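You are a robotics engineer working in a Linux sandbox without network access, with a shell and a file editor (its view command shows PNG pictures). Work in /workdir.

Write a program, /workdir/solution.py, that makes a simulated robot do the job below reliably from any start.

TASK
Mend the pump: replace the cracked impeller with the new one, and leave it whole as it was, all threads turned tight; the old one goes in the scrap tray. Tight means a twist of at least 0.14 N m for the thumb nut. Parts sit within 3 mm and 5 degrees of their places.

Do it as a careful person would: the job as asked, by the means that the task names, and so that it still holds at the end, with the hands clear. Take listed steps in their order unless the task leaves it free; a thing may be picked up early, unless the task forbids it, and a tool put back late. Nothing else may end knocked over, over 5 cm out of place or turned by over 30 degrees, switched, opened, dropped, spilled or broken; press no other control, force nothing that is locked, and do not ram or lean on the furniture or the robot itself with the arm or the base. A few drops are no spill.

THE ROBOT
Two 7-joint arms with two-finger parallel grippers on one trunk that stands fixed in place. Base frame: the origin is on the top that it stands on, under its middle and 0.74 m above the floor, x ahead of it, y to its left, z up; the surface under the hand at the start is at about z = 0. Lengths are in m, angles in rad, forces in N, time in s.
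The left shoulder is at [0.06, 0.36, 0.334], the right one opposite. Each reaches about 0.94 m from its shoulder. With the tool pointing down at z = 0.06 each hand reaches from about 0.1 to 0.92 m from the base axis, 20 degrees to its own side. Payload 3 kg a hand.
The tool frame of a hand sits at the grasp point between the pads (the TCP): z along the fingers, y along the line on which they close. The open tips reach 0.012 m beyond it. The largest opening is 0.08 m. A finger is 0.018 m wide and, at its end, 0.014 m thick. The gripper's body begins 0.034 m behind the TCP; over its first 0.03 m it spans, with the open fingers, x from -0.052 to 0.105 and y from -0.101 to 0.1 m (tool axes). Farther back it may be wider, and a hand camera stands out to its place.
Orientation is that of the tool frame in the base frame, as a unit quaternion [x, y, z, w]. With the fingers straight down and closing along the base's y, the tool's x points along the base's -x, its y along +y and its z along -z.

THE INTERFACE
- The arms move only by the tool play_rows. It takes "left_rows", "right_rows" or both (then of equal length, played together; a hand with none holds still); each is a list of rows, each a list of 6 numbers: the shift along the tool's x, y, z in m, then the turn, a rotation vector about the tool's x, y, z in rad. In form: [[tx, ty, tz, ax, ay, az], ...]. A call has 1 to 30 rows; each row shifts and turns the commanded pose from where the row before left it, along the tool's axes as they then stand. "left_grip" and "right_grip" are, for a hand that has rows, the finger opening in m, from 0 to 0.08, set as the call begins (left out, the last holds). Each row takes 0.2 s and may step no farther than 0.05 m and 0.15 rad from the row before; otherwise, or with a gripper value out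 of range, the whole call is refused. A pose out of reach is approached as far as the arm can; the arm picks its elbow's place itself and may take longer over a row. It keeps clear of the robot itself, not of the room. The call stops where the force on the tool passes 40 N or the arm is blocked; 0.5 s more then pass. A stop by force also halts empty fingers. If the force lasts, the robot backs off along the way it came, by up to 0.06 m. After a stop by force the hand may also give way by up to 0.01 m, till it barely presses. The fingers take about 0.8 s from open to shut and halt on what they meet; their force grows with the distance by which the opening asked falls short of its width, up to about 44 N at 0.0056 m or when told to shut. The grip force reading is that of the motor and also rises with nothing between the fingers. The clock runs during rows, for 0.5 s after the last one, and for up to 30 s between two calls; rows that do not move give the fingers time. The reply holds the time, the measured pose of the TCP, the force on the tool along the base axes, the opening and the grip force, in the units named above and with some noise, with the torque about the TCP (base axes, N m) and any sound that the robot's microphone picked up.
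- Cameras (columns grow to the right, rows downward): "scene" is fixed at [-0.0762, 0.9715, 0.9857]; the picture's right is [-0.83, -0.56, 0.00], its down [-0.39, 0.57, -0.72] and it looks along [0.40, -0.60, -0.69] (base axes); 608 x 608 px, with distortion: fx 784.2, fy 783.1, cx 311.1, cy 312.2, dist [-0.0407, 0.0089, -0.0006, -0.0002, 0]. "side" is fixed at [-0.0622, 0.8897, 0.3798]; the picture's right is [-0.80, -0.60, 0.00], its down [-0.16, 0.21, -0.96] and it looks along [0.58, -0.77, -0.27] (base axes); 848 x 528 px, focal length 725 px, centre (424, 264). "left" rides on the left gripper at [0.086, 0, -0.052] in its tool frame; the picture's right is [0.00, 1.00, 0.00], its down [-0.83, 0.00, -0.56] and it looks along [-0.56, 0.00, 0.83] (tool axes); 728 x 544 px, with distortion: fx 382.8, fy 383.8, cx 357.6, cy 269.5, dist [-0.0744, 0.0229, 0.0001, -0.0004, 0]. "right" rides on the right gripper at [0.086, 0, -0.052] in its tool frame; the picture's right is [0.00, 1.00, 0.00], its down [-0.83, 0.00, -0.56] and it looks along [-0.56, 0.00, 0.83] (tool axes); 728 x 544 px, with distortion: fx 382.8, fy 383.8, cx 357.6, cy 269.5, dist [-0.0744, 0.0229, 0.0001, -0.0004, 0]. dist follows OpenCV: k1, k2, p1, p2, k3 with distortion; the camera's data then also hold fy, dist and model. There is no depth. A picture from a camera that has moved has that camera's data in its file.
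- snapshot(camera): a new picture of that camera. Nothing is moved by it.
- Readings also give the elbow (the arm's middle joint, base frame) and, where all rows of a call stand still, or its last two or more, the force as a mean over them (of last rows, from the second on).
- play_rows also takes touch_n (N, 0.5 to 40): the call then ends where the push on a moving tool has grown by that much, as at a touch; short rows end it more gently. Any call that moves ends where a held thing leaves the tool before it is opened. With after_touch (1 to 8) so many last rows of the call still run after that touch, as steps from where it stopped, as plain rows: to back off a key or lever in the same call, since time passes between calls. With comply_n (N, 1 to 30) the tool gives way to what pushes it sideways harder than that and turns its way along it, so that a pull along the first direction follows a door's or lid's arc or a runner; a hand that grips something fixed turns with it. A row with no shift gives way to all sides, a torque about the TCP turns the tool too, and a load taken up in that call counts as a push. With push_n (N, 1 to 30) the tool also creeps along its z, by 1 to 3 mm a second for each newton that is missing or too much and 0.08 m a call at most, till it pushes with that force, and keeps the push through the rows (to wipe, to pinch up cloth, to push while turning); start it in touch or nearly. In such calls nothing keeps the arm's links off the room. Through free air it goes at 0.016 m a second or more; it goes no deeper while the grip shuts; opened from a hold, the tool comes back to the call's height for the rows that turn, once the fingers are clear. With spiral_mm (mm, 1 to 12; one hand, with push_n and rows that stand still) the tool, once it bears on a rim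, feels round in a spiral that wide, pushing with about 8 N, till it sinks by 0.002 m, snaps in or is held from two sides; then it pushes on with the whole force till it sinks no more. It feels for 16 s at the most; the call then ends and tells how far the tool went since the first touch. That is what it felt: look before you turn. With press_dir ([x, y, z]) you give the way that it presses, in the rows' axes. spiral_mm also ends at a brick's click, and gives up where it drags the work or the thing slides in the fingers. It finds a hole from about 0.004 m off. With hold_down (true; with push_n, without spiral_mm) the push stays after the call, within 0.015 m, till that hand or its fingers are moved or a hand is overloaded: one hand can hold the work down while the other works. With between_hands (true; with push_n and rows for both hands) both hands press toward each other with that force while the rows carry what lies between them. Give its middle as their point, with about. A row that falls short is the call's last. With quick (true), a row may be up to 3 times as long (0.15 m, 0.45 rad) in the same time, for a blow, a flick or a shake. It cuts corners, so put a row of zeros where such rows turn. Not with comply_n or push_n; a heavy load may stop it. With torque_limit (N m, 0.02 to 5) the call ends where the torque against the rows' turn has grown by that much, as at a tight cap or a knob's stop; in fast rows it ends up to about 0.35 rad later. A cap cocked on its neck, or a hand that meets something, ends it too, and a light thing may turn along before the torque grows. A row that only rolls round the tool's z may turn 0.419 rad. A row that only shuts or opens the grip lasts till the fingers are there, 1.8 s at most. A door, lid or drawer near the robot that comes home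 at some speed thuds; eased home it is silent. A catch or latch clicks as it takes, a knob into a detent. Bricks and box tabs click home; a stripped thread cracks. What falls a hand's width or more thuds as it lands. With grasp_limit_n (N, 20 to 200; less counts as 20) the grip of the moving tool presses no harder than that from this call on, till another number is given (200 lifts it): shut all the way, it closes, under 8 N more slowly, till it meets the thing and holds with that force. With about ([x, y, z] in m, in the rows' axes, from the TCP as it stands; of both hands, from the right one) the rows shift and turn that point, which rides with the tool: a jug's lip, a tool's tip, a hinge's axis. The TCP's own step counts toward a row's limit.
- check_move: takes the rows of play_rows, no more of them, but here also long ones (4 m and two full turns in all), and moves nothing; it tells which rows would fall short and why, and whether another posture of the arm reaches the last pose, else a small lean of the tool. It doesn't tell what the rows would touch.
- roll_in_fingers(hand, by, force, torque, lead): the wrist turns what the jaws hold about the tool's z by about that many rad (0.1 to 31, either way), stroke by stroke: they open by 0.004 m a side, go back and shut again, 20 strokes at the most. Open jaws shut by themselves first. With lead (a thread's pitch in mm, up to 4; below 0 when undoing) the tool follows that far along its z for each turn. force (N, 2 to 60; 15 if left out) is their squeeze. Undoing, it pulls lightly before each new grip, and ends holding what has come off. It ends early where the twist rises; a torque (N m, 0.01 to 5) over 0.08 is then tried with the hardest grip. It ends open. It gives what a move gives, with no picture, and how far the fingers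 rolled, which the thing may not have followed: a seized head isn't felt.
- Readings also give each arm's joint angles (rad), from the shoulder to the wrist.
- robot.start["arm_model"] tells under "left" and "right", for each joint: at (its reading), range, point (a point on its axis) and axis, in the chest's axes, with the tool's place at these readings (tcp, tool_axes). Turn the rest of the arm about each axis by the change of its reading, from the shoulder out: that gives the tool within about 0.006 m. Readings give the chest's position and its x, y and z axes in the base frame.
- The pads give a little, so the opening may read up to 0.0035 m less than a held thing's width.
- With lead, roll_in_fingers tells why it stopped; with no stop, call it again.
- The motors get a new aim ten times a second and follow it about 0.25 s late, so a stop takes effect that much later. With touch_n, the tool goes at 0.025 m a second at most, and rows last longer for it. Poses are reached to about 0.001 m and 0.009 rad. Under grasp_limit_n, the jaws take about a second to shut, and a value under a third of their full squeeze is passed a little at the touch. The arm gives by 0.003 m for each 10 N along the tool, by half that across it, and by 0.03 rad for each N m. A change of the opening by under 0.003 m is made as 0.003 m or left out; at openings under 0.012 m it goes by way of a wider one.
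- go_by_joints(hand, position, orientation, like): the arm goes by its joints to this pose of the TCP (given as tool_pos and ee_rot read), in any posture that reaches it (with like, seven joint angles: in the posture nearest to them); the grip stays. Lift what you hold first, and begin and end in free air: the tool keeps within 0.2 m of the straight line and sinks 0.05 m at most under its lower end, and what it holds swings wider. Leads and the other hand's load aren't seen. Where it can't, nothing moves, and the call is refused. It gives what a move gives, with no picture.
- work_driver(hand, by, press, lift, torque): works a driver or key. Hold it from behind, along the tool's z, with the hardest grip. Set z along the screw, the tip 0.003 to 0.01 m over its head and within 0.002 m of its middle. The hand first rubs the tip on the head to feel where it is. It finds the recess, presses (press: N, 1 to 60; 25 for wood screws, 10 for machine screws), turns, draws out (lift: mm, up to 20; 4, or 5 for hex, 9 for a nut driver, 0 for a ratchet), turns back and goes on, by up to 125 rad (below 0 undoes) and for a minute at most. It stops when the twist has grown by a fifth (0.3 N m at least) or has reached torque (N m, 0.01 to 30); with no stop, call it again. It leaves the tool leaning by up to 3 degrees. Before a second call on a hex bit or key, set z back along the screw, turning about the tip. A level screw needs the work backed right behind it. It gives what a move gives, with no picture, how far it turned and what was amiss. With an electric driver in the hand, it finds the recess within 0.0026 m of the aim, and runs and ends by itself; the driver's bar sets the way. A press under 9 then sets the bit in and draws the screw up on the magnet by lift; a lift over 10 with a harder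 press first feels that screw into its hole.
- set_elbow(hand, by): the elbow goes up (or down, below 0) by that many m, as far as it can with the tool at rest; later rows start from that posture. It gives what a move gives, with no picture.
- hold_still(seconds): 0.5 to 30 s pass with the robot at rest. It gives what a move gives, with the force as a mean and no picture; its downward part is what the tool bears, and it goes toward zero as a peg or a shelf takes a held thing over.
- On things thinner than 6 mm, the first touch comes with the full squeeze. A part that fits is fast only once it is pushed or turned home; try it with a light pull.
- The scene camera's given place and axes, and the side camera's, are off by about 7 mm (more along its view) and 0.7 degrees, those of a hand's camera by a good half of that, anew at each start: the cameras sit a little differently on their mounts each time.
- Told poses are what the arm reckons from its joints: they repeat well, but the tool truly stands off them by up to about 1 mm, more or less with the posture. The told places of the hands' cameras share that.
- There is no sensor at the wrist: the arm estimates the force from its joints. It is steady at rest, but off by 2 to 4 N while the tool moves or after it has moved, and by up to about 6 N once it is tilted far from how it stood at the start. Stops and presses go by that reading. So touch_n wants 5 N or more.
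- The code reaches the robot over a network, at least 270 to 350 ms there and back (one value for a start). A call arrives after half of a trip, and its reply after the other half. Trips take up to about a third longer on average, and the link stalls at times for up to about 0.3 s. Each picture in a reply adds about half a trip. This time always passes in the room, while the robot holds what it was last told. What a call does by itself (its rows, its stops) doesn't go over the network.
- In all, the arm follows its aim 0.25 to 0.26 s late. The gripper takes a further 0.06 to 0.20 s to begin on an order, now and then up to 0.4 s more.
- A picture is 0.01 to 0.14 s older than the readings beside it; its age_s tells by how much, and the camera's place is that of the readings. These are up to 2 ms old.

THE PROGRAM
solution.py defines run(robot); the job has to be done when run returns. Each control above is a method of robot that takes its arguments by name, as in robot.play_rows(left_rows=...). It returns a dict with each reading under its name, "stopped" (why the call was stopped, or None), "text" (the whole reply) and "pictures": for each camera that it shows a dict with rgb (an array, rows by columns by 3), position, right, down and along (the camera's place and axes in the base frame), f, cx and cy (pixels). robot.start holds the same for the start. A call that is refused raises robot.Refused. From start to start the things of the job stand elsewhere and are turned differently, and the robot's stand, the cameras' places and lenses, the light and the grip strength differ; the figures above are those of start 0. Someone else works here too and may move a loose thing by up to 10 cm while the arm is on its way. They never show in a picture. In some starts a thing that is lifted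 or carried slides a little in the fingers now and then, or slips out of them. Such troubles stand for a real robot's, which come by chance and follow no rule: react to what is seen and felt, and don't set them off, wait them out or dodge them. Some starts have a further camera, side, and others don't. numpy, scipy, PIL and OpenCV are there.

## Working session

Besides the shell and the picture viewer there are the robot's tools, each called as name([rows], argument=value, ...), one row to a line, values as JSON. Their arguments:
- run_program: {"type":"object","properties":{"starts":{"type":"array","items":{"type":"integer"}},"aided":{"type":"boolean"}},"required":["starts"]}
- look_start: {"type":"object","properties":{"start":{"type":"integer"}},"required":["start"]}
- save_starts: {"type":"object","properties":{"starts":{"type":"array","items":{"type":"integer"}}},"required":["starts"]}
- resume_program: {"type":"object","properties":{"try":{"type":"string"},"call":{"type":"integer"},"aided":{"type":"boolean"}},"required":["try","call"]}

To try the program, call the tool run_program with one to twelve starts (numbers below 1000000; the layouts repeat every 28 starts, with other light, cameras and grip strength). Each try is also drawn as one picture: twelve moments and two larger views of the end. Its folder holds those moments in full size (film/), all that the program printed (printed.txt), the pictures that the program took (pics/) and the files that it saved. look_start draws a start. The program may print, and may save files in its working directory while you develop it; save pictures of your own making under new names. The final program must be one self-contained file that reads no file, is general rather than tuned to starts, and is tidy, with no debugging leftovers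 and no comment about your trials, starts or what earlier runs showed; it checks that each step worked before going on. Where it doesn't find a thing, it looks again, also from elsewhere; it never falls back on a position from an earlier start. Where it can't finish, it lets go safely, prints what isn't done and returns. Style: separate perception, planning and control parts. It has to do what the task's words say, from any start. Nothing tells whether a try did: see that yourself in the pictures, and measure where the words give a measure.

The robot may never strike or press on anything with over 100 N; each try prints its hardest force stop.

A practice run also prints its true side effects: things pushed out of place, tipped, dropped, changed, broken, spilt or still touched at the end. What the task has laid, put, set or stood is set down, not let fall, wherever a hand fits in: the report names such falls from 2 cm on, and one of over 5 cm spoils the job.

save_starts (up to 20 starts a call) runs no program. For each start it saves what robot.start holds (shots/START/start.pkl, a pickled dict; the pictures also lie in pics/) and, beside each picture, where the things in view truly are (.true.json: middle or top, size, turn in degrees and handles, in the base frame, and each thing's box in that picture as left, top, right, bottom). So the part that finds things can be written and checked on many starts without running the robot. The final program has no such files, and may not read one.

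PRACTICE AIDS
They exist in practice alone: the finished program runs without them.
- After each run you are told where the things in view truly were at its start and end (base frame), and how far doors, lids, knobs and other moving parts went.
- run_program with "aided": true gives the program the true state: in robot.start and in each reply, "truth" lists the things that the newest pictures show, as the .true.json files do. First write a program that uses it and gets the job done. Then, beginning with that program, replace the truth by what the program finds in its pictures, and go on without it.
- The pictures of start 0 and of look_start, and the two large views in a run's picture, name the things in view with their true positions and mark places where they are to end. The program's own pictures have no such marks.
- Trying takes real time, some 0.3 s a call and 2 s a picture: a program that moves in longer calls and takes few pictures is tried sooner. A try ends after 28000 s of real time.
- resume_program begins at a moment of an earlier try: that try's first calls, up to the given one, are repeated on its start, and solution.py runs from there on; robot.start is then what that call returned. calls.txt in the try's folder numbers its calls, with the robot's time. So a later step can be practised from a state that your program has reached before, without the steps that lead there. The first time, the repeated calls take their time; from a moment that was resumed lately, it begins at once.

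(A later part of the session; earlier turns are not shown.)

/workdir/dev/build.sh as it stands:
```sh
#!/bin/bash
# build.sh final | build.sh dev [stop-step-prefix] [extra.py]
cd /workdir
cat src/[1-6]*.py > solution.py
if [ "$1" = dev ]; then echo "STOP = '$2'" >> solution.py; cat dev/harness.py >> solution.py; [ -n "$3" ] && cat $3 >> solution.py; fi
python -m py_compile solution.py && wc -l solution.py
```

```bash
cd /workdir; cat src/60_job.py
```

```text
class Job:
    """The steps of the repair. Each one checks its result, and raises a Setback if that isn't right."""

    STROKES = round((THREAD_TOP - NUT_SEAT) / PITCH * np.pi / SWEEP)        # from a nut's seat to the thread's end

    def __init__(self, robot):
        self.scene = Scene()
        left, right = ArmModel(robot.start, "left"), ArmModel(robot.start, "right")
        self.arms = [Arm(robot, "left", Planner(left, right, self.scene)),
                     Arm(robot, "right", Planner(right, left, self.scene))]

    # ---- the arms' turns ----

    def rest(self, arm):
        if np.linalg.norm(arm.aim.p - arm.planner.model.rest.p) > 0.01:
            arm.travel(arm.planner.model.rest)

    def engage(self, arm):
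        """Give the table to this arm."""
        self.rest(next(other for other in self.arms if other is not arm))
        return arm

    def main_arm(self):
        """The arm farther from the pump, which has room to work on it from straight above."""
        return self.engage(max(self.arms, key=lambda arm: apart(arm.planner.model.shoulder, self.scene.pump.p)))

    # ---- looking ----

    def overview(self, shift):
        """A picture from each hand, high above the table."""
        for arm in sorted(self.arms, key=lambda arm: -arm.planner.model.sense * arm.aim.p[1]):
            arm.travel(Pose(np.array([0.37, -0.2 * arm.planner.model.sense + shift, 0.33]), 0.0, 0.55))
        return [arm.look() for arm in self.arms]

    def survey(self):
        """Find the pump, the trays and what must be kept clear of."""
        scene, views, middle = self.scene, [], np.array([0.3, 0.0, 0.0])
        for shift in (0.0, 0.08, -0.08):
            views += self.overview(shift)
            pump = search_pump(views, middle, 0.3)
            leaflet = pump and search_leaflet(views, pump)
            trays = {colour: search_tray(views, colour, middle, 0.55) for colour in ("blue", "red")}
            if leaflet and all(trays.values()):
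                scene.pump, scene.leaflet, scene.trays = pump, leaflet, trays
                scene.cloth, scene.table = search_cloth(views, pump), bare_table(views, pump.p)
                scene.new.place = upright(at_height(trays["blue"].p, TRAY_FLOOR))
                return
        raise Setback("the pump, its leaflet and both trays aren't all to be seen")

    def calibrate(self):
        """Learn how each camera sits on its hand, from views all round the pump."""
        for arm in sorted(self.arms, key=lambda arm: apart(arm.planner.model.shoulder, self.scene.pump.p)):
            self.engage(arm)
            views = [self.view_pump(arm)]
            for turn in (-0.8, 0.9, 2.5):
                pose = arm.planner.viewpoint(at_height(self.scene.pump.p, 0.1), 0.105, turn, (0.0, 0.25, -0.25, 0.45))
                if pose:
                    arm.travel(pose)
                    views.append(arm.look())
            (pump, support), mount = calibrate(views, self.scene.pump, 0.01)
            if support < 0.6:
                raise Setback("the views of the pump don't agree")
            self.scene.pump, arm.mount = pump, mount

    def views_around(self, arm, point, distance):
        """Views of a point from above, then from higher up and of what lies around it."""
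        around = [(0.12 * level(angle), 0.2) for angle in np.arange(4) * np.pi / 2]
        for shift, each in [(0, distance), (0, 0.25), *around]:
            pose = arm.planner.viewpoint(point + shift, each)
            if pose:
                arm.travel(pose)
                yield arm.look()

    def view_pump(self, arm):
        """Look for the pump where it last stood and round about. Returns the view that shows it."""
        for view in self.views_around(arm, at_height(self.scene.pump.p, 0.1), 0.12):
            pump = search_pump([view], self.scene.pump.p, 0.15)
            if pump:
                self.scene.pump = refine_pump(view, pump, self.scene.housing.fitted) or pump
                return view
        raise Setback("the pump isn't to be seen")

    def note_trays(self, view):
        for colour, tray in self.scene.trays.items():
            if apart(tray.p, view.camera.p) < 0.2:
                self.scene.trays[colour] = search_tray([view], colour, tray.p, 0.13) or tray

    def spot(self, view, item, near, within):
        """The place of a loose item in this view, or None."""
        for pieces, frame in self.scene.bodies(item):
            view.hide(pieces, frame)
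        return find_part(view, item.part, near, within, self.scene.floor)

    def locate(self, item):
        """If it is in doubt where a loose item is, look where it last lay and round about, with one hand's camera
        and then the other's. One that was lost over its stud or shaft may have fallen back onto it."""
        if item.fitted or not item.doubtful:
            return
        near = item.place.p
        if apart(near, self.scene.pump.point(item.seat.p)) < 0.03:
            view, perch = self.view_pump(self.main_arm()), self.scene.pump.carry(item.seat)
            if shows_part(view, item.part, upright(at_height(perch.p, THREAD_TOP)) if item.part is NUT else perch):
                item.fitted, item.place, item.slack = True, None, self.STROKES
                return
        for arm in sorted(self.arms, key=lambda arm: abs(apart(arm.planner.model.shoulder, near) - 0.4)):
            for view in self.views_around(self.engage(arm), at_height(near, 0), 0.16):
                self.note_trays(view)
                place = self.spot(view, item, near, 0.25)
                if place:
                    item.place, item.doubtful = place, False
                    return
        raise Setback(f"the {item.part.name} isn't to be seen standing anywhere near")

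    def hover(self, arm, pose, height):
        """Go above a pose at the pump and look. Returns the pose as it should be for the pump seen, and the view."""
        before = self.scene.pump
        arm.travel(pose.at(height))
        view = arm.look()
        pump = refine_pump(view, before, self.scene.housing.fitted)
        if pump is None or apart(pump.p, before.p) > 0.006:
            self.view_pump(arm)
            raise Setback("the pump has been moved")
        self.scene.pump = pump
        return pose.following(before, pump), view

    # ---- taking up and setting down ----

    def grip_for(self, item, frame, suits):
        """The arm, engaged, and the pose that take the item from that frame."""
        planner, pose = needed(choose_grip([arm.planner for arm in self.arms], item, frame, suits),
                               f"no hand can get at the {item.part.name}")
        return self.engage(next(arm for arm in self.arms if arm.planner is planner)), pose

    def pick_up(self, item, suits):
        """Take a loose item, looking at it from just above first. Returns the arm that carries it."""
        item.doubtful = True
        arm, pose = self.grip_for(item, item.place, suits)
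        arm.grip(item.part.opening)
        arm.travel(pose.moved(UP * 0.04))
        place = self.spot(arm.look(), item, item.place.p, 0.015)
        if place is None or apart(place.p, item.place.p) > 0.008:
            raise Setback(f"the {item.part.name} has been moved")
        pose, item.place = pose.moved(place.p - item.place.p), place
        arm.slide(pose.at(arm.aim.p[2]))
        arm.come_down(pose.p[2])
        arm.clasp(item.part)
        arm.take(item, place)
        arm.rise(0.03)
        return arm

    def lift_off(self, item, suits):
        """Draw the housing or the impeller straight up from its seat. Returns the arm that carries it."""
        arm, pose = self.grip_for(item, self.scene.pump.carry(item.seat), suits)
        arm.grip(item.part.opening)
        pose, _ = self.hover(arm, pose, 0.14)
        arm.slide(pose.at(arm.aim.p[2]))
        arm.come_down(pose.p[2])
        arm.clasp(item.part)
        arm.take(item, self.scene.pump.carry(item.seat))
        arm.rise(0.014, step=0.001)
        arm.rise(0.034, step=0.003)
        return arm

    def unscrew(self, nut):
        """Turn a nut till it lifts off its stud. Returns the arm that carries it."""
        arm, middle = self.come_to_nut(nut)
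        for _ in range(self.STROKES + 12):
            self.turn_nut(arm, nut, middle, 1)
            if nut.slack > self.STROKES and not arm.holds_fast():
                arm.take(nut, upright(arm.tool.p - UP * NUT.grip))
                arm.rise(0.012)
                return arm
        raise Setback("the nut doesn't come off")

    def fetch(self, item, suits):
        """Take an item from wherever it is. Returns the arm that carries it."""
        self.locate(item)
        if not item.fitted:
            return self.pick_up(item, suits)
        return self.unscrew(item) if item.part is NUT else self.lift_off(item, suits)

    def set_down(self, arm, foot, ground):
        """Stand the carried item on that spot if the hand gets there and sees that ground. Returns whether it did."""
        item = arm.item
        pose = arm.planner.setting(item, arm.hold, foot)
        if pose is None:
            return False
        arm.travel(pose.moved(UP * 0.04))
        view = arm.look()
        view.hide(item.part.pieces, arm.tool.carry(arm.hold))
        if not shows_ground(view, ground, foot, item.part.radius + 0.01):
            return False
        if not arm.lower(pose.p[2] - 0.006):
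            raise Setback(f"nothing bears the {item.part.name}")
        arm.release()
        place = self.spot(arm.look(), item, foot, 0.02)
        item.place, item.doubtful = place or upright(foot), place is None
        return True

    def park(self, arm):
        """Stand the carried item on a free spot of the table."""
        item = arm.item
        for _ in range(4):
            if item.parking is None:
                item.parking = needed(arm.planner.parking(item, arm.hold), f"there is no room for the {item.part.name}")
            if self.set_down(arm, item.parking, "wood"):
                return
            points, bare = self.scene.table
            self.scene.table, item.parking = (points, np.minimum(bare, apart(points, item.parking))), None
        raise Setback(f"no spot is free for the {item.part.name}")

    def bring(self, item):
        """Carry an item to just above its seat. Returns the arm, and the pose in which the item would sit there."""
        def fitting(planner, hold):
            return planner.fitting(item, hold)

        arm = self.fetch(item, fitting)
        if not fitting(arm.planner, arm.hold):
            self.park(arm)
            arm = self.fetch(item, fitting)
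        pose = needed(fitting(arm.planner, arm.hold), f"the {item.part.name} has to be gripped anew")
        pose, view = self.hover(arm, pose, max(STUD_TOP + 0.017 + item.part.grip, 0.135))
        seat = self.scene.pump.carry(item.seat)
        if item.part is HOUSING:
            arm.hold = refine_held(view, HOUSING, arm.hold)
            pose = pose.turned(wrap(seat.yaw - pose.frame.carry(arm.hold).yaw))
        return arm, pose if item.part is NUT else placing(arm.hold, seat.p, pose.yaw)

    def insert(self, item, top):
        """Start the housing down its studs or the impeller down its shaft, which end at that height.
        Returns the arm that holds it, and the pose in which it would be seated."""
        arm, seated = self.bring(item)
        rim = seated.moved(UP * (top - item.seat.p[2]))
        for _ in range(3):
            if not arm.bear_on(rim, 0.005):
                arm.feel_round()
            if arm.tool.p[2] < rim.p[2] - 0.0045:
                return arm, seated
            arm.slide(arm.aim.at(rim.p[2] + 0.006), step=0.002)
        raise Setback(f"the {item.part.name} doesn't go into its place")

    def leave_seated(self, arm):
        """Let go of the item in its seat, and see that it stays there."""
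        item = arm.item
        arm.release()
        if not shows_part(arm.look(), item.part, self.scene.pump.carry(item.seat)):
            raise Setback(f"the {item.part.name} doesn't sit in its place")
        item.fitted, item.place = True, None

    # ---- the steps ----

    def reserve_parking(self):
        for item in (self.scene.housing, *self.scene.nuts):
            item.parking = self.main_arm().planner.parking(item)

    def come_to_nut(self, nut):
        """Set the fingers round a nut on its stud. Returns the arm, and the middle of a stroke on the seated nut."""
        arm = self.main_arm()
        arm.grip(NUT.opening)
        middle, _ = self.hover(arm, needed(arm.planner.turning(nut), "the hand has no room to turn a nut"), 0.135)
        arm.slide(middle.at(arm.aim.p[2]))
        arm.come_down(middle.p[2] + self.lift(nut))
        arm.clasp(NUT)
        return arm, middle

    def lift(self, nut):
        """How high a nut on its stud stands over its seat."""
        return np.clip(nut.slack, 0, self.STROKES) * PITCH * SWEEP / np.pi

    def turn_nut(self, arm, nut, middle, way):
        """Give a nut one stroke: outward for a way of 1, inward for -1."""
        pose = middle.moved(UP * self.lift(nut))
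        arm.stroke(pose.turned(-way * SWEEP), NUT.opening)
        arm.stroke(pose.turned(way * SWEEP), 0.0)
        if abs(arm.opening - NUT.width) > 0.003:
            raise Setback("the fingers have lost the nut")
        nut.slack += way

    def remove_nut(self, nut):
        self.locate(nut)
        if nut.fitted:
            self.park(self.unscrew(nut))

    def remove_housing(self):
        housing = self.scene.housing
        self.locate(housing)
        if housing.fitted:
            self.park(self.lift_off(housing, lambda planner, hold: planner.setting(housing, hold, housing.parking)))
        elif apart(housing.place.p, self.scene.pump.p) < 0.11:
            self.park(self.pick_up(housing, lambda planner, hold: True))

    def scrap_impeller(self):
        def suits(planner, hold):
            return planner.setting(old, hold, middle())

        def middle():
            return at_height(self.scene.trays["red"].p, TRAY_FLOOR)

        old = self.scene.old
        arm = self.fetch(old, suits)
        if not self.set_down(arm, middle(), "red"):
            tray = next(filter(None, (search_tray([view], "red", middle(), 0.15)
                                      for view in self.views_around(arm, middle(), 0.2))), None)
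            self.scene.trays["red"] = needed(tray, "the scrap tray isn't to be seen")
            if not self.set_down(arm, middle(), "red"):
                raise Setback("the scrap tray has been moved")
        self.locate(old)
        if (np.abs(self.scene.trays["red"].local(old.place.p)[:2]) > TRAY_SIZE / 2 - 0.015).any():
            raise Setback("the cracked impeller doesn't lie in the scrap tray")

    def fit_impeller(self):
        arm, seated = self.insert(self.scene.new, SHAFT_TOP)
        for force in (20.0, 30.0, 30.0):
            arm.lower(seated.p[2] - 0.015, force, 0.001)
            if "snap" in arm.report:
                return self.leave_seated(arm)
        if arm.tool.p[2] > seated.p[2] + 0.0005:
            raise Setback("the new impeller doesn't go home on the shaft")
        self.leave_seated(arm)

    def fit_housing(self):
        arm, seated = self.insert(self.scene.housing, STUD_TOP)
        arm.lower(seated.p[2] - 0.008, 12.0, 0.002)
        if arm.tool.p[2] > seated.p[2] + 0.002:
            raise Setback("the housing doesn't go down onto the pump")
        self.leave_seated(arm)

    def start_nut(self, nut):
        """Set a nut on its stud and catch the thread. Returns the arm, and the middle of a stroke at the seat."""
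        arm, middle = self.bring(nut)
        rim = middle.turned(SWEEP).moved(UP * (STUD_TOP - NUT_SEAT))
        for count in range(4):
            arm.stroke(rim.at(max(arm.aim.p[2], rim.p[2] + 0.008)), None)
            if not arm.bear_on(rim, 0.002) and count:
                arm.feel_round()
            arm.stroke(arm.aim.moved(UP * -0.0013).turned(-2 * SWEEP), None)
            if arm.holds_fast():
                nut.fitted, nut.slack, arm.item = True, self.STROKES - 1, None
                return arm, middle._replace(p=at_height(arm.tool.p, middle.p[2]))
        raise Setback("the nut doesn't catch its thread")

    def fit_nut(self, nut):
        """Run a nut down to its seat."""
        arm, middle = self.come_to_nut(nut) if nut.slack < self.STROKES else self.start_nut(nut)
        while nut.slack > 0:
            self.turn_nut(arm, nut, middle, -1)
        arm.let_go(NUT)

    def tighten_nut(self, nut):
        """Turn a nut till the fingers slip on it, and try that it withstands a twist well above the one asked for."""
        arm, middle = self.come_to_nut(nut)
        for _ in range(8):
            self.turn_nut(arm, nut, middle, -1)
            if nut.slack <= -3:
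                arm.stroke(middle, NUT.opening)
                if arm.stroke(middle.turned(-0.4), 0.0, 0.02, torque_limit=2 * TIGHT):
                    return arm.let_go(NUT)
        raise Setback("the nut doesn't draw tight")

    def check_pump(self):
        view = self.view_pump(self.main_arm())
        for item in (self.scene.housing, *self.scene.nuts):
            if not shows_part(view, item.part, self.scene.pump.carry(item.seat)):
                raise Setback(f"the {item.part.name} isn't to be seen in its place")

    def clear_hands(self):
        for arm in self.arms:
            self.rest(arm)

    def recover(self):
        """Put down whatever is carried, open the fingers and draw the hands up."""
        for arm in self.arms:
            if arm.item:
                arm.slide(arm.aim.at(max(arm.aim.p[2], min(arm.aim.p[2] + 0.045, 0.16))), step=0.004)
                self.park(arm)
            elif arm.aim.p[2] < 0.13:
                arm.grip(min(arm.opening + 0.012, 0.08))
                arm.rise(0.035)

    def let_go(self):
        """Lower whatever is still carried onto what lies under it, and leave it there."""
        for arm in self.arms:
            if arm.item:
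                arm.lower(0.0, step=0.01)
                arm.release()

    def steps(self):
        nuts = list(enumerate(self.scene.nuts, 1))
        return [("find the pump and the trays", self.survey),
                ("measure the pump", self.calibrate),
                ("choose where to lay the parts", self.reserve_parking),
                *((f"take off thumb nut {number}", partial(self.remove_nut, nut)) for number, nut in nuts),
                ("take off the housing", self.remove_housing),
                ("put the cracked impeller in the scrap tray", self.scrap_impeller),
                ("fit the new impeller", self.fit_impeller),
                ("put the housing back", self.fit_housing),
                *((f"screw on thumb nut {number}", partial(self.fit_nut, nut)) for number, nut in nuts),
                *((f"tighten thumb nut {number}", partial(self.tighten_nut, nut)) for number, nut in nuts),
                ("check the pump", self.check_pump),
                ("draw the hands clear", self.clear_hands)]

    def attempt(self, name, step, tries):
        """Run a step till it works. Returns whether it did."""
        for count in range(tries):
            if count % 5 == 0:
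                for arm in self.arms:
                    arm.planner.shunned.clear()
            try:
                if count:
                    self.recover()
                step()
                return True
            except Setback as setback:
                print(f"{name}: {setback}")
        return False


def run(robot):
    job = Job(robot)
    steps = job.steps()
    for index, (name, step) in enumerate(steps):
        if not job.attempt(name, step, 10):
            job.attempt("put the parts down", job.recover, 3)
            job.attempt("let go", job.let_go, 1)
            job.attempt("draw the hands clear", job.clear_hands, 2)
            print("Not done: " + "; ".join(name for name, _ in steps[index:]))
            return
    print("The pump is mended.")
```

```bash
cd /workdir; cat dev/harness.py; cat dev/f1.py; nproc
```

```text
# ---- development harness ----
import pickle, time, traceback, sys
np.set_printoptions(precision=4, suppress=True, linewidth=200)
LOG, NOTE = [], open('note.txt', 'w')
def note(*a): print(*a, file=NOTE, flush=True)
class Proxy:
    def __init__(s, robot):
        s.robot, s.start, s.Refused, s.n, s.last, s.pics = robot, robot.start, robot.Refused, 0, robot.start, 0
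    def __getattr__(s, name):
        def call(**kw):
            stack = [f.name for f in traceback.extract_stack()[:-1] if f.name not in ('run', '_run', '<module>', 'attempt', 'order', 'play', 'w', 'main', '<genexpr>', 'look', 'inner')]
            s.n += 1
            r = getattr(s.robot, name)(**kw)
            if name != 'snapshot': s.last = r
            s.reply = r
            LOG.append(dict(n=s.n, name=name, kw=kw, stack=stack[-6:], r={k: v for k, v in r.items() if k != 'pictures'}))
            return r
        return call
_order, _look, _attempt, _run = Arm.order, Arm.look, Job.attempt, run
def order(self, control, goal, **kw):
    try: return _order(self, control, goal, **kw)
    finally:
        if LOG: LOG[-1].update(hand=self.hand, goal=(goal.p, goal.yaw, goal.lean), cmd=self.command.p, item=self.item and self.item.part.name, hold=self.item and tuple(self.hold))
def look(self):
    v = _look(self); P = self.robot; pic = dict(P.reply['pictures'][self.hand])
    pic['rgb'] = cv2.imencode('.png', np.asarray(pic['rgb']))[1]
    sc = self.planner.scene
    pickle.dump(dict(pic=pic, truth=P.reply.get('truth'), p=self.tool.p, R=self.tool.axes, opening=self.opening, mount=self.mount, gains=self.gains,
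                     pump=sc.pump and tuple(sc.pump), closed=sc.housing.fitted, item=self.item and self.item.part.name, hold=self.item and tuple(self.hold), stack=LOG[-1]['stack'], hand=self.hand), open('v%04d.pkl' % P.n, 'wb'))
    return v
def attempt(self, name, step, tries):
    P = self.arms[0].robot; note('==', name, 'call', P.n, 't', P.last['time_s'])
    if STOP and name.startswith(STOP): raise StopIteration
    def inner():
        try: step()
        except Setback as e: note('SETBACK call', P.n, e); raise
    try: return _attempt(self, name, inner, tries)
    finally: pickle.dump(LOG, open('log.pkl', 'wb'))
def brief(x):
    if isinstance(x, Fit): return brief(x.frame) + ' s=%.2f' % x.support
    if isinstance(x, Frame): return '%s yaw %.1f tilt %.1f' % (x.p, np.degrees(x.yaw), np.degrees(x.tilt))
    if isinstance(x, tuple): return ' '.join(map(brief, x))
    return str(x)
def spy(name):
    f = globals()[name]
    def w(*a, **k):
        r = f(*a, **k); note('  ', LOG[-1]['n'], name, getattr(a[1], 'name', a[1] if isinstance(a[1], str) else ''), brief(r)); return r
    globals()[name] = w
for _n in ('search_pump', 'search_tray', 'search_leaflet', 'calibrate', 'refine_pump', 'find_part', 'refine_held', 'shows_ground', 'shows_part'): spy(_n)
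Arm.order, Arm.look, Job.attempt = order, look, attempt
def run(robot):
    try: _run(Proxy(robot))
    except StopIteration: pass
    finally: pickle.dump(LOG, open('log.pkl', 'wb'))
# kinematic dry run of the whole job
exec(open('/workdir/dev/q1.py').read().split("if __name__")[0])
import types,traceback
def dry(s,seed=0,verbose=False):
    sc0,_=build(s); st=load(f'/workdir/shots/{s}/start.pkl'); rng=np.random.default_rng(seed*100+s)
    robot=types.SimpleNamespace(start=st,Refused=KeyError,play_rows='rows',go_by_joints='joints')
    job=Job(robot); sc=job.scene; ev=[]
    def order(self,control,goal,**a):
        q=self.planner.model.solve(goal)
        if q is not None and self.planner.model.forward(q)[1][2,1]<-.495: ev.append('!WALL')
        if q is None or (q<self.planner.model.limits[:,0]).any() or (q>self.planner.model.limits[:,1]).any(): ev.append('!LIMIT %s %s'%(self.hand[0],goal.p))
        self.aim=goal; self.tool=self.command=goal.frame; self.report='snap'
        g=a.get(self.hand+'_grip')
        if g is not None: self.opening=g or NUT.width
        return 'torque_limit' in a
    def clasp(self,part): self.opening=part.width; ev.append('%s%s%s'%(part.name[0],self.hand[0].upper(),'%.2f'%self.aim.lean if abs(self.aim.lean)>.01 else '')) if part is not NUT else 0
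    def lower(self,z,force=6.,step=0):
        caller=traceback.extract_stack()[-2].name
        if caller=='set_down': self.slide(self.aim.at(z+.006)); return True
        if caller in('fit_impeller','fit_housing'): self.slide(self.aim.at(z+(.015 if caller=='fit_impeller' else .008))); return True
        self.slide(self.aim.at(z)); return False
    Arm.order,Arm.clasp,Arm.lower=order,clasp,lower
    Arm.look=lambda self:types.SimpleNamespace(hide=lambda *a:0,camera=self.tool)
    Arm.holds_fast=lambda self:self.item is not None
    G=globals()
    G['search_pump']=lambda *a:sc.pump or sc0.pump
    G['search_leaflet']=lambda *a:sc0.leaflet
    G['search_tray']=lambda v,c,*a:sc.trays.get(c) or sc0.trays[c]
    G['search_cloth']=lambda *a:sc0.cloth
    G['bare_table']=lambda *a:sc0.table
    G['calibrate']=lambda v,p,d:(Fit(p,1),np.zeros(6))
    G['refine_pump']=lambda v,p,c:p
    G['refine_held']=lambda v,p,h:h
    G['shows_ground']=G['shows_part']=lambda *a:True
    def find_part(v,part,near,within,floor):
        it=min((i for i in sc.items if i.part is part),key=lambda i:apart(i.place.p,near) if i.place else 9)
        if it.fitted: return sc.pump.carry(it.seat)
        if it is sc.new and not it.__dict__.get('seen'): it.seen=True; return sc0.new.place
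        return upright(at_height(near,floor(near)),it.place.yaw)
    G['find_part']=find_part
    if seed:
        for _ in range(200):
            d=rng.uniform(.04,.1)*level(rng.uniform(0,7)); c=rng.choice(['blue','red']); t=sc0.trays[c]; t=t._replace(p=t.p+d)
            P=t.point(lattice([-.5,0,.5],[-.5,0,.5],[0])*[*TRAY_SIZE,0])
            l=sc0.leaflet.local(P)
            if apart(P,sc0.pump.p).min()>.1 and not((l[:,0]>-.01)&(np.abs(l[:,1])<.22)).any() and min(apart(P,[.06,y]).min() for y in(.36,-.36))>.11 and np.abs(P[:,1]).max()<.5:
                sc0.trays[c]=t
                if c=='blue': sc0.new.place=sc0.new.place._replace(p=sc0.new.place.p+d)
                ev.append('%s>%s'%(c,t.p[:2].round(2))); break
    _route=Planner.route
    def route(self,*a):
        r=_route(self,*a)
        if r and len(r)>1: ev.append('via%d'%len(r))
        return r
    Planner.route=route
    t0=time.time()
    try:
      for name,step in job.steps():
        for k in range(4):
            try:
                if k: job.recover()
                step(); break
            except Setback as e: ev.append('[%s: %s]'%(name,e))
        else: ev.append('FAILED'); break
    finally: Planner.route=_route
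    return '%2d/%d %s %.0fs'%(s,seed,' '.join(ev),time.time()-t0)
if __name__=='__main__':
    from multiprocessing import Pool
    seeds=eval(sys.argv[1]); L=[int(a) for a in sys.argv[2:]] or range(28)
    with Pool() as p:
        for o in p.starmap(dry,[(s,k) for k in seeds for s in L],1): print(o[:400])
2
```

```bash
cd /workdir; dev/build.sh final; head -12 dev/q1.py; OMP_NUM_THREADS=1 timeout 560 python dev/f1.py "[0]"
```

```text
1518 solution.py
exec(open('/workdir/dev/util.py').read())
sys.path.insert(0,'/workdir/dev')
from layouts import layout
def build(s):
    th=layout(s); st=load(f'/workdir/shots/{s}/start.pkl'); sc=Scene()
    F=lambda n:upright(at_height(th[n][0],0),np.radians(th[n][1] or 0))
    sc.pump=F('pump jig'); lf=F('pump leaflet'); y=lf.yaw+np.pi/2
    sc.leaflet=upright(lf.p-0.0965*level(y),y)
    sc.trays={'blue':F('spares tray' if 'spares tray' in th else 'new impeller'),'red':F('scrap tray')}
    if 'yellow t-shirt' in th: sc.cloth=cylinder(0.08,0,0,at_height(th['yellow t-shirt'][0],0))
    sc.new.place=upright(at_height(th['new impeller'][0],.004))
    g=Grid(sc.pump.p,0.45,0.005); P=g.points; free=np.ones(P.shape[:2],bool)
 0/0 hR cR nL0.15 hL 20s
 1/0 via2 hL cL nL hL via2 via2 via2 16s
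 2/0 via2 hR cR nL0.45 nL via2 hR 45s
 3/0 hR cL nL hR 18s
 4/0 via2 hR via2 cL nL0.35 nL via2 hR 35s
 5/0 via2 hL cL nR hL via2 25s
 6/0 via2 hL cL nL via2 hR via2 via2 18s
 7/0 via2 hL cL0.15 nL hL via2 via2 via2 24s
 8/0 hR cR nL0.15 hR via2 34s
 9/0 via2 hL cL nL via2 hR via2 via2 30s
10/0 via2 hL cL nR hR via2 via2 via2 via2 23s
11/0 via2 hR cR nL0.70 nL via2 hR via2 via2 via2 via2 43s
12/0 via2 hR via2 cL nR0.35 [fit the new impeller: there is no free way for the hand] via2 nL hL via2 45s
13/0 via2 hL cL nL hL via2 via2 via2 19s
14/0 hR cR nL0.45 via2 nR hR via2 56s
15/0 via2 hR via2 cL nR hL 28s
16/0 via2 hL cL nL hL via2 via2 via2 via2 via2 24s
17/0 via2 hL cL nR via2 nL hL via2 25s
18/0 via2 hL cL nL0.15 hL via2 16s
19/0 via2 hL via2 cR nL hL via2 via2 via2 20s
20/0 hR cR nL hR via2 via2 28s
21/0 via2 hR cR nL hL via2 via2 26s
22/0 via2 hR cR nR hL via2 via2 via2 23s
23/0 via2 hR via2 cL nR hR via2 via2 23s
24/0 via2 hL cL nR via2 nL0.15 hL via2 20s
25/0 hL cL nL hR 27s
26/0 via2 hR via2 cL0.15 via2 nR0.25 nR hR via2 via2 29s
27/0 via2 hR via2 cL nR hL via2 24s
```

```bash
cd /workdir; dev/build.sh dev ""; mkdir -p old/src_026; cp src/* old/src_026/
```

```text
1575 solution.py
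```

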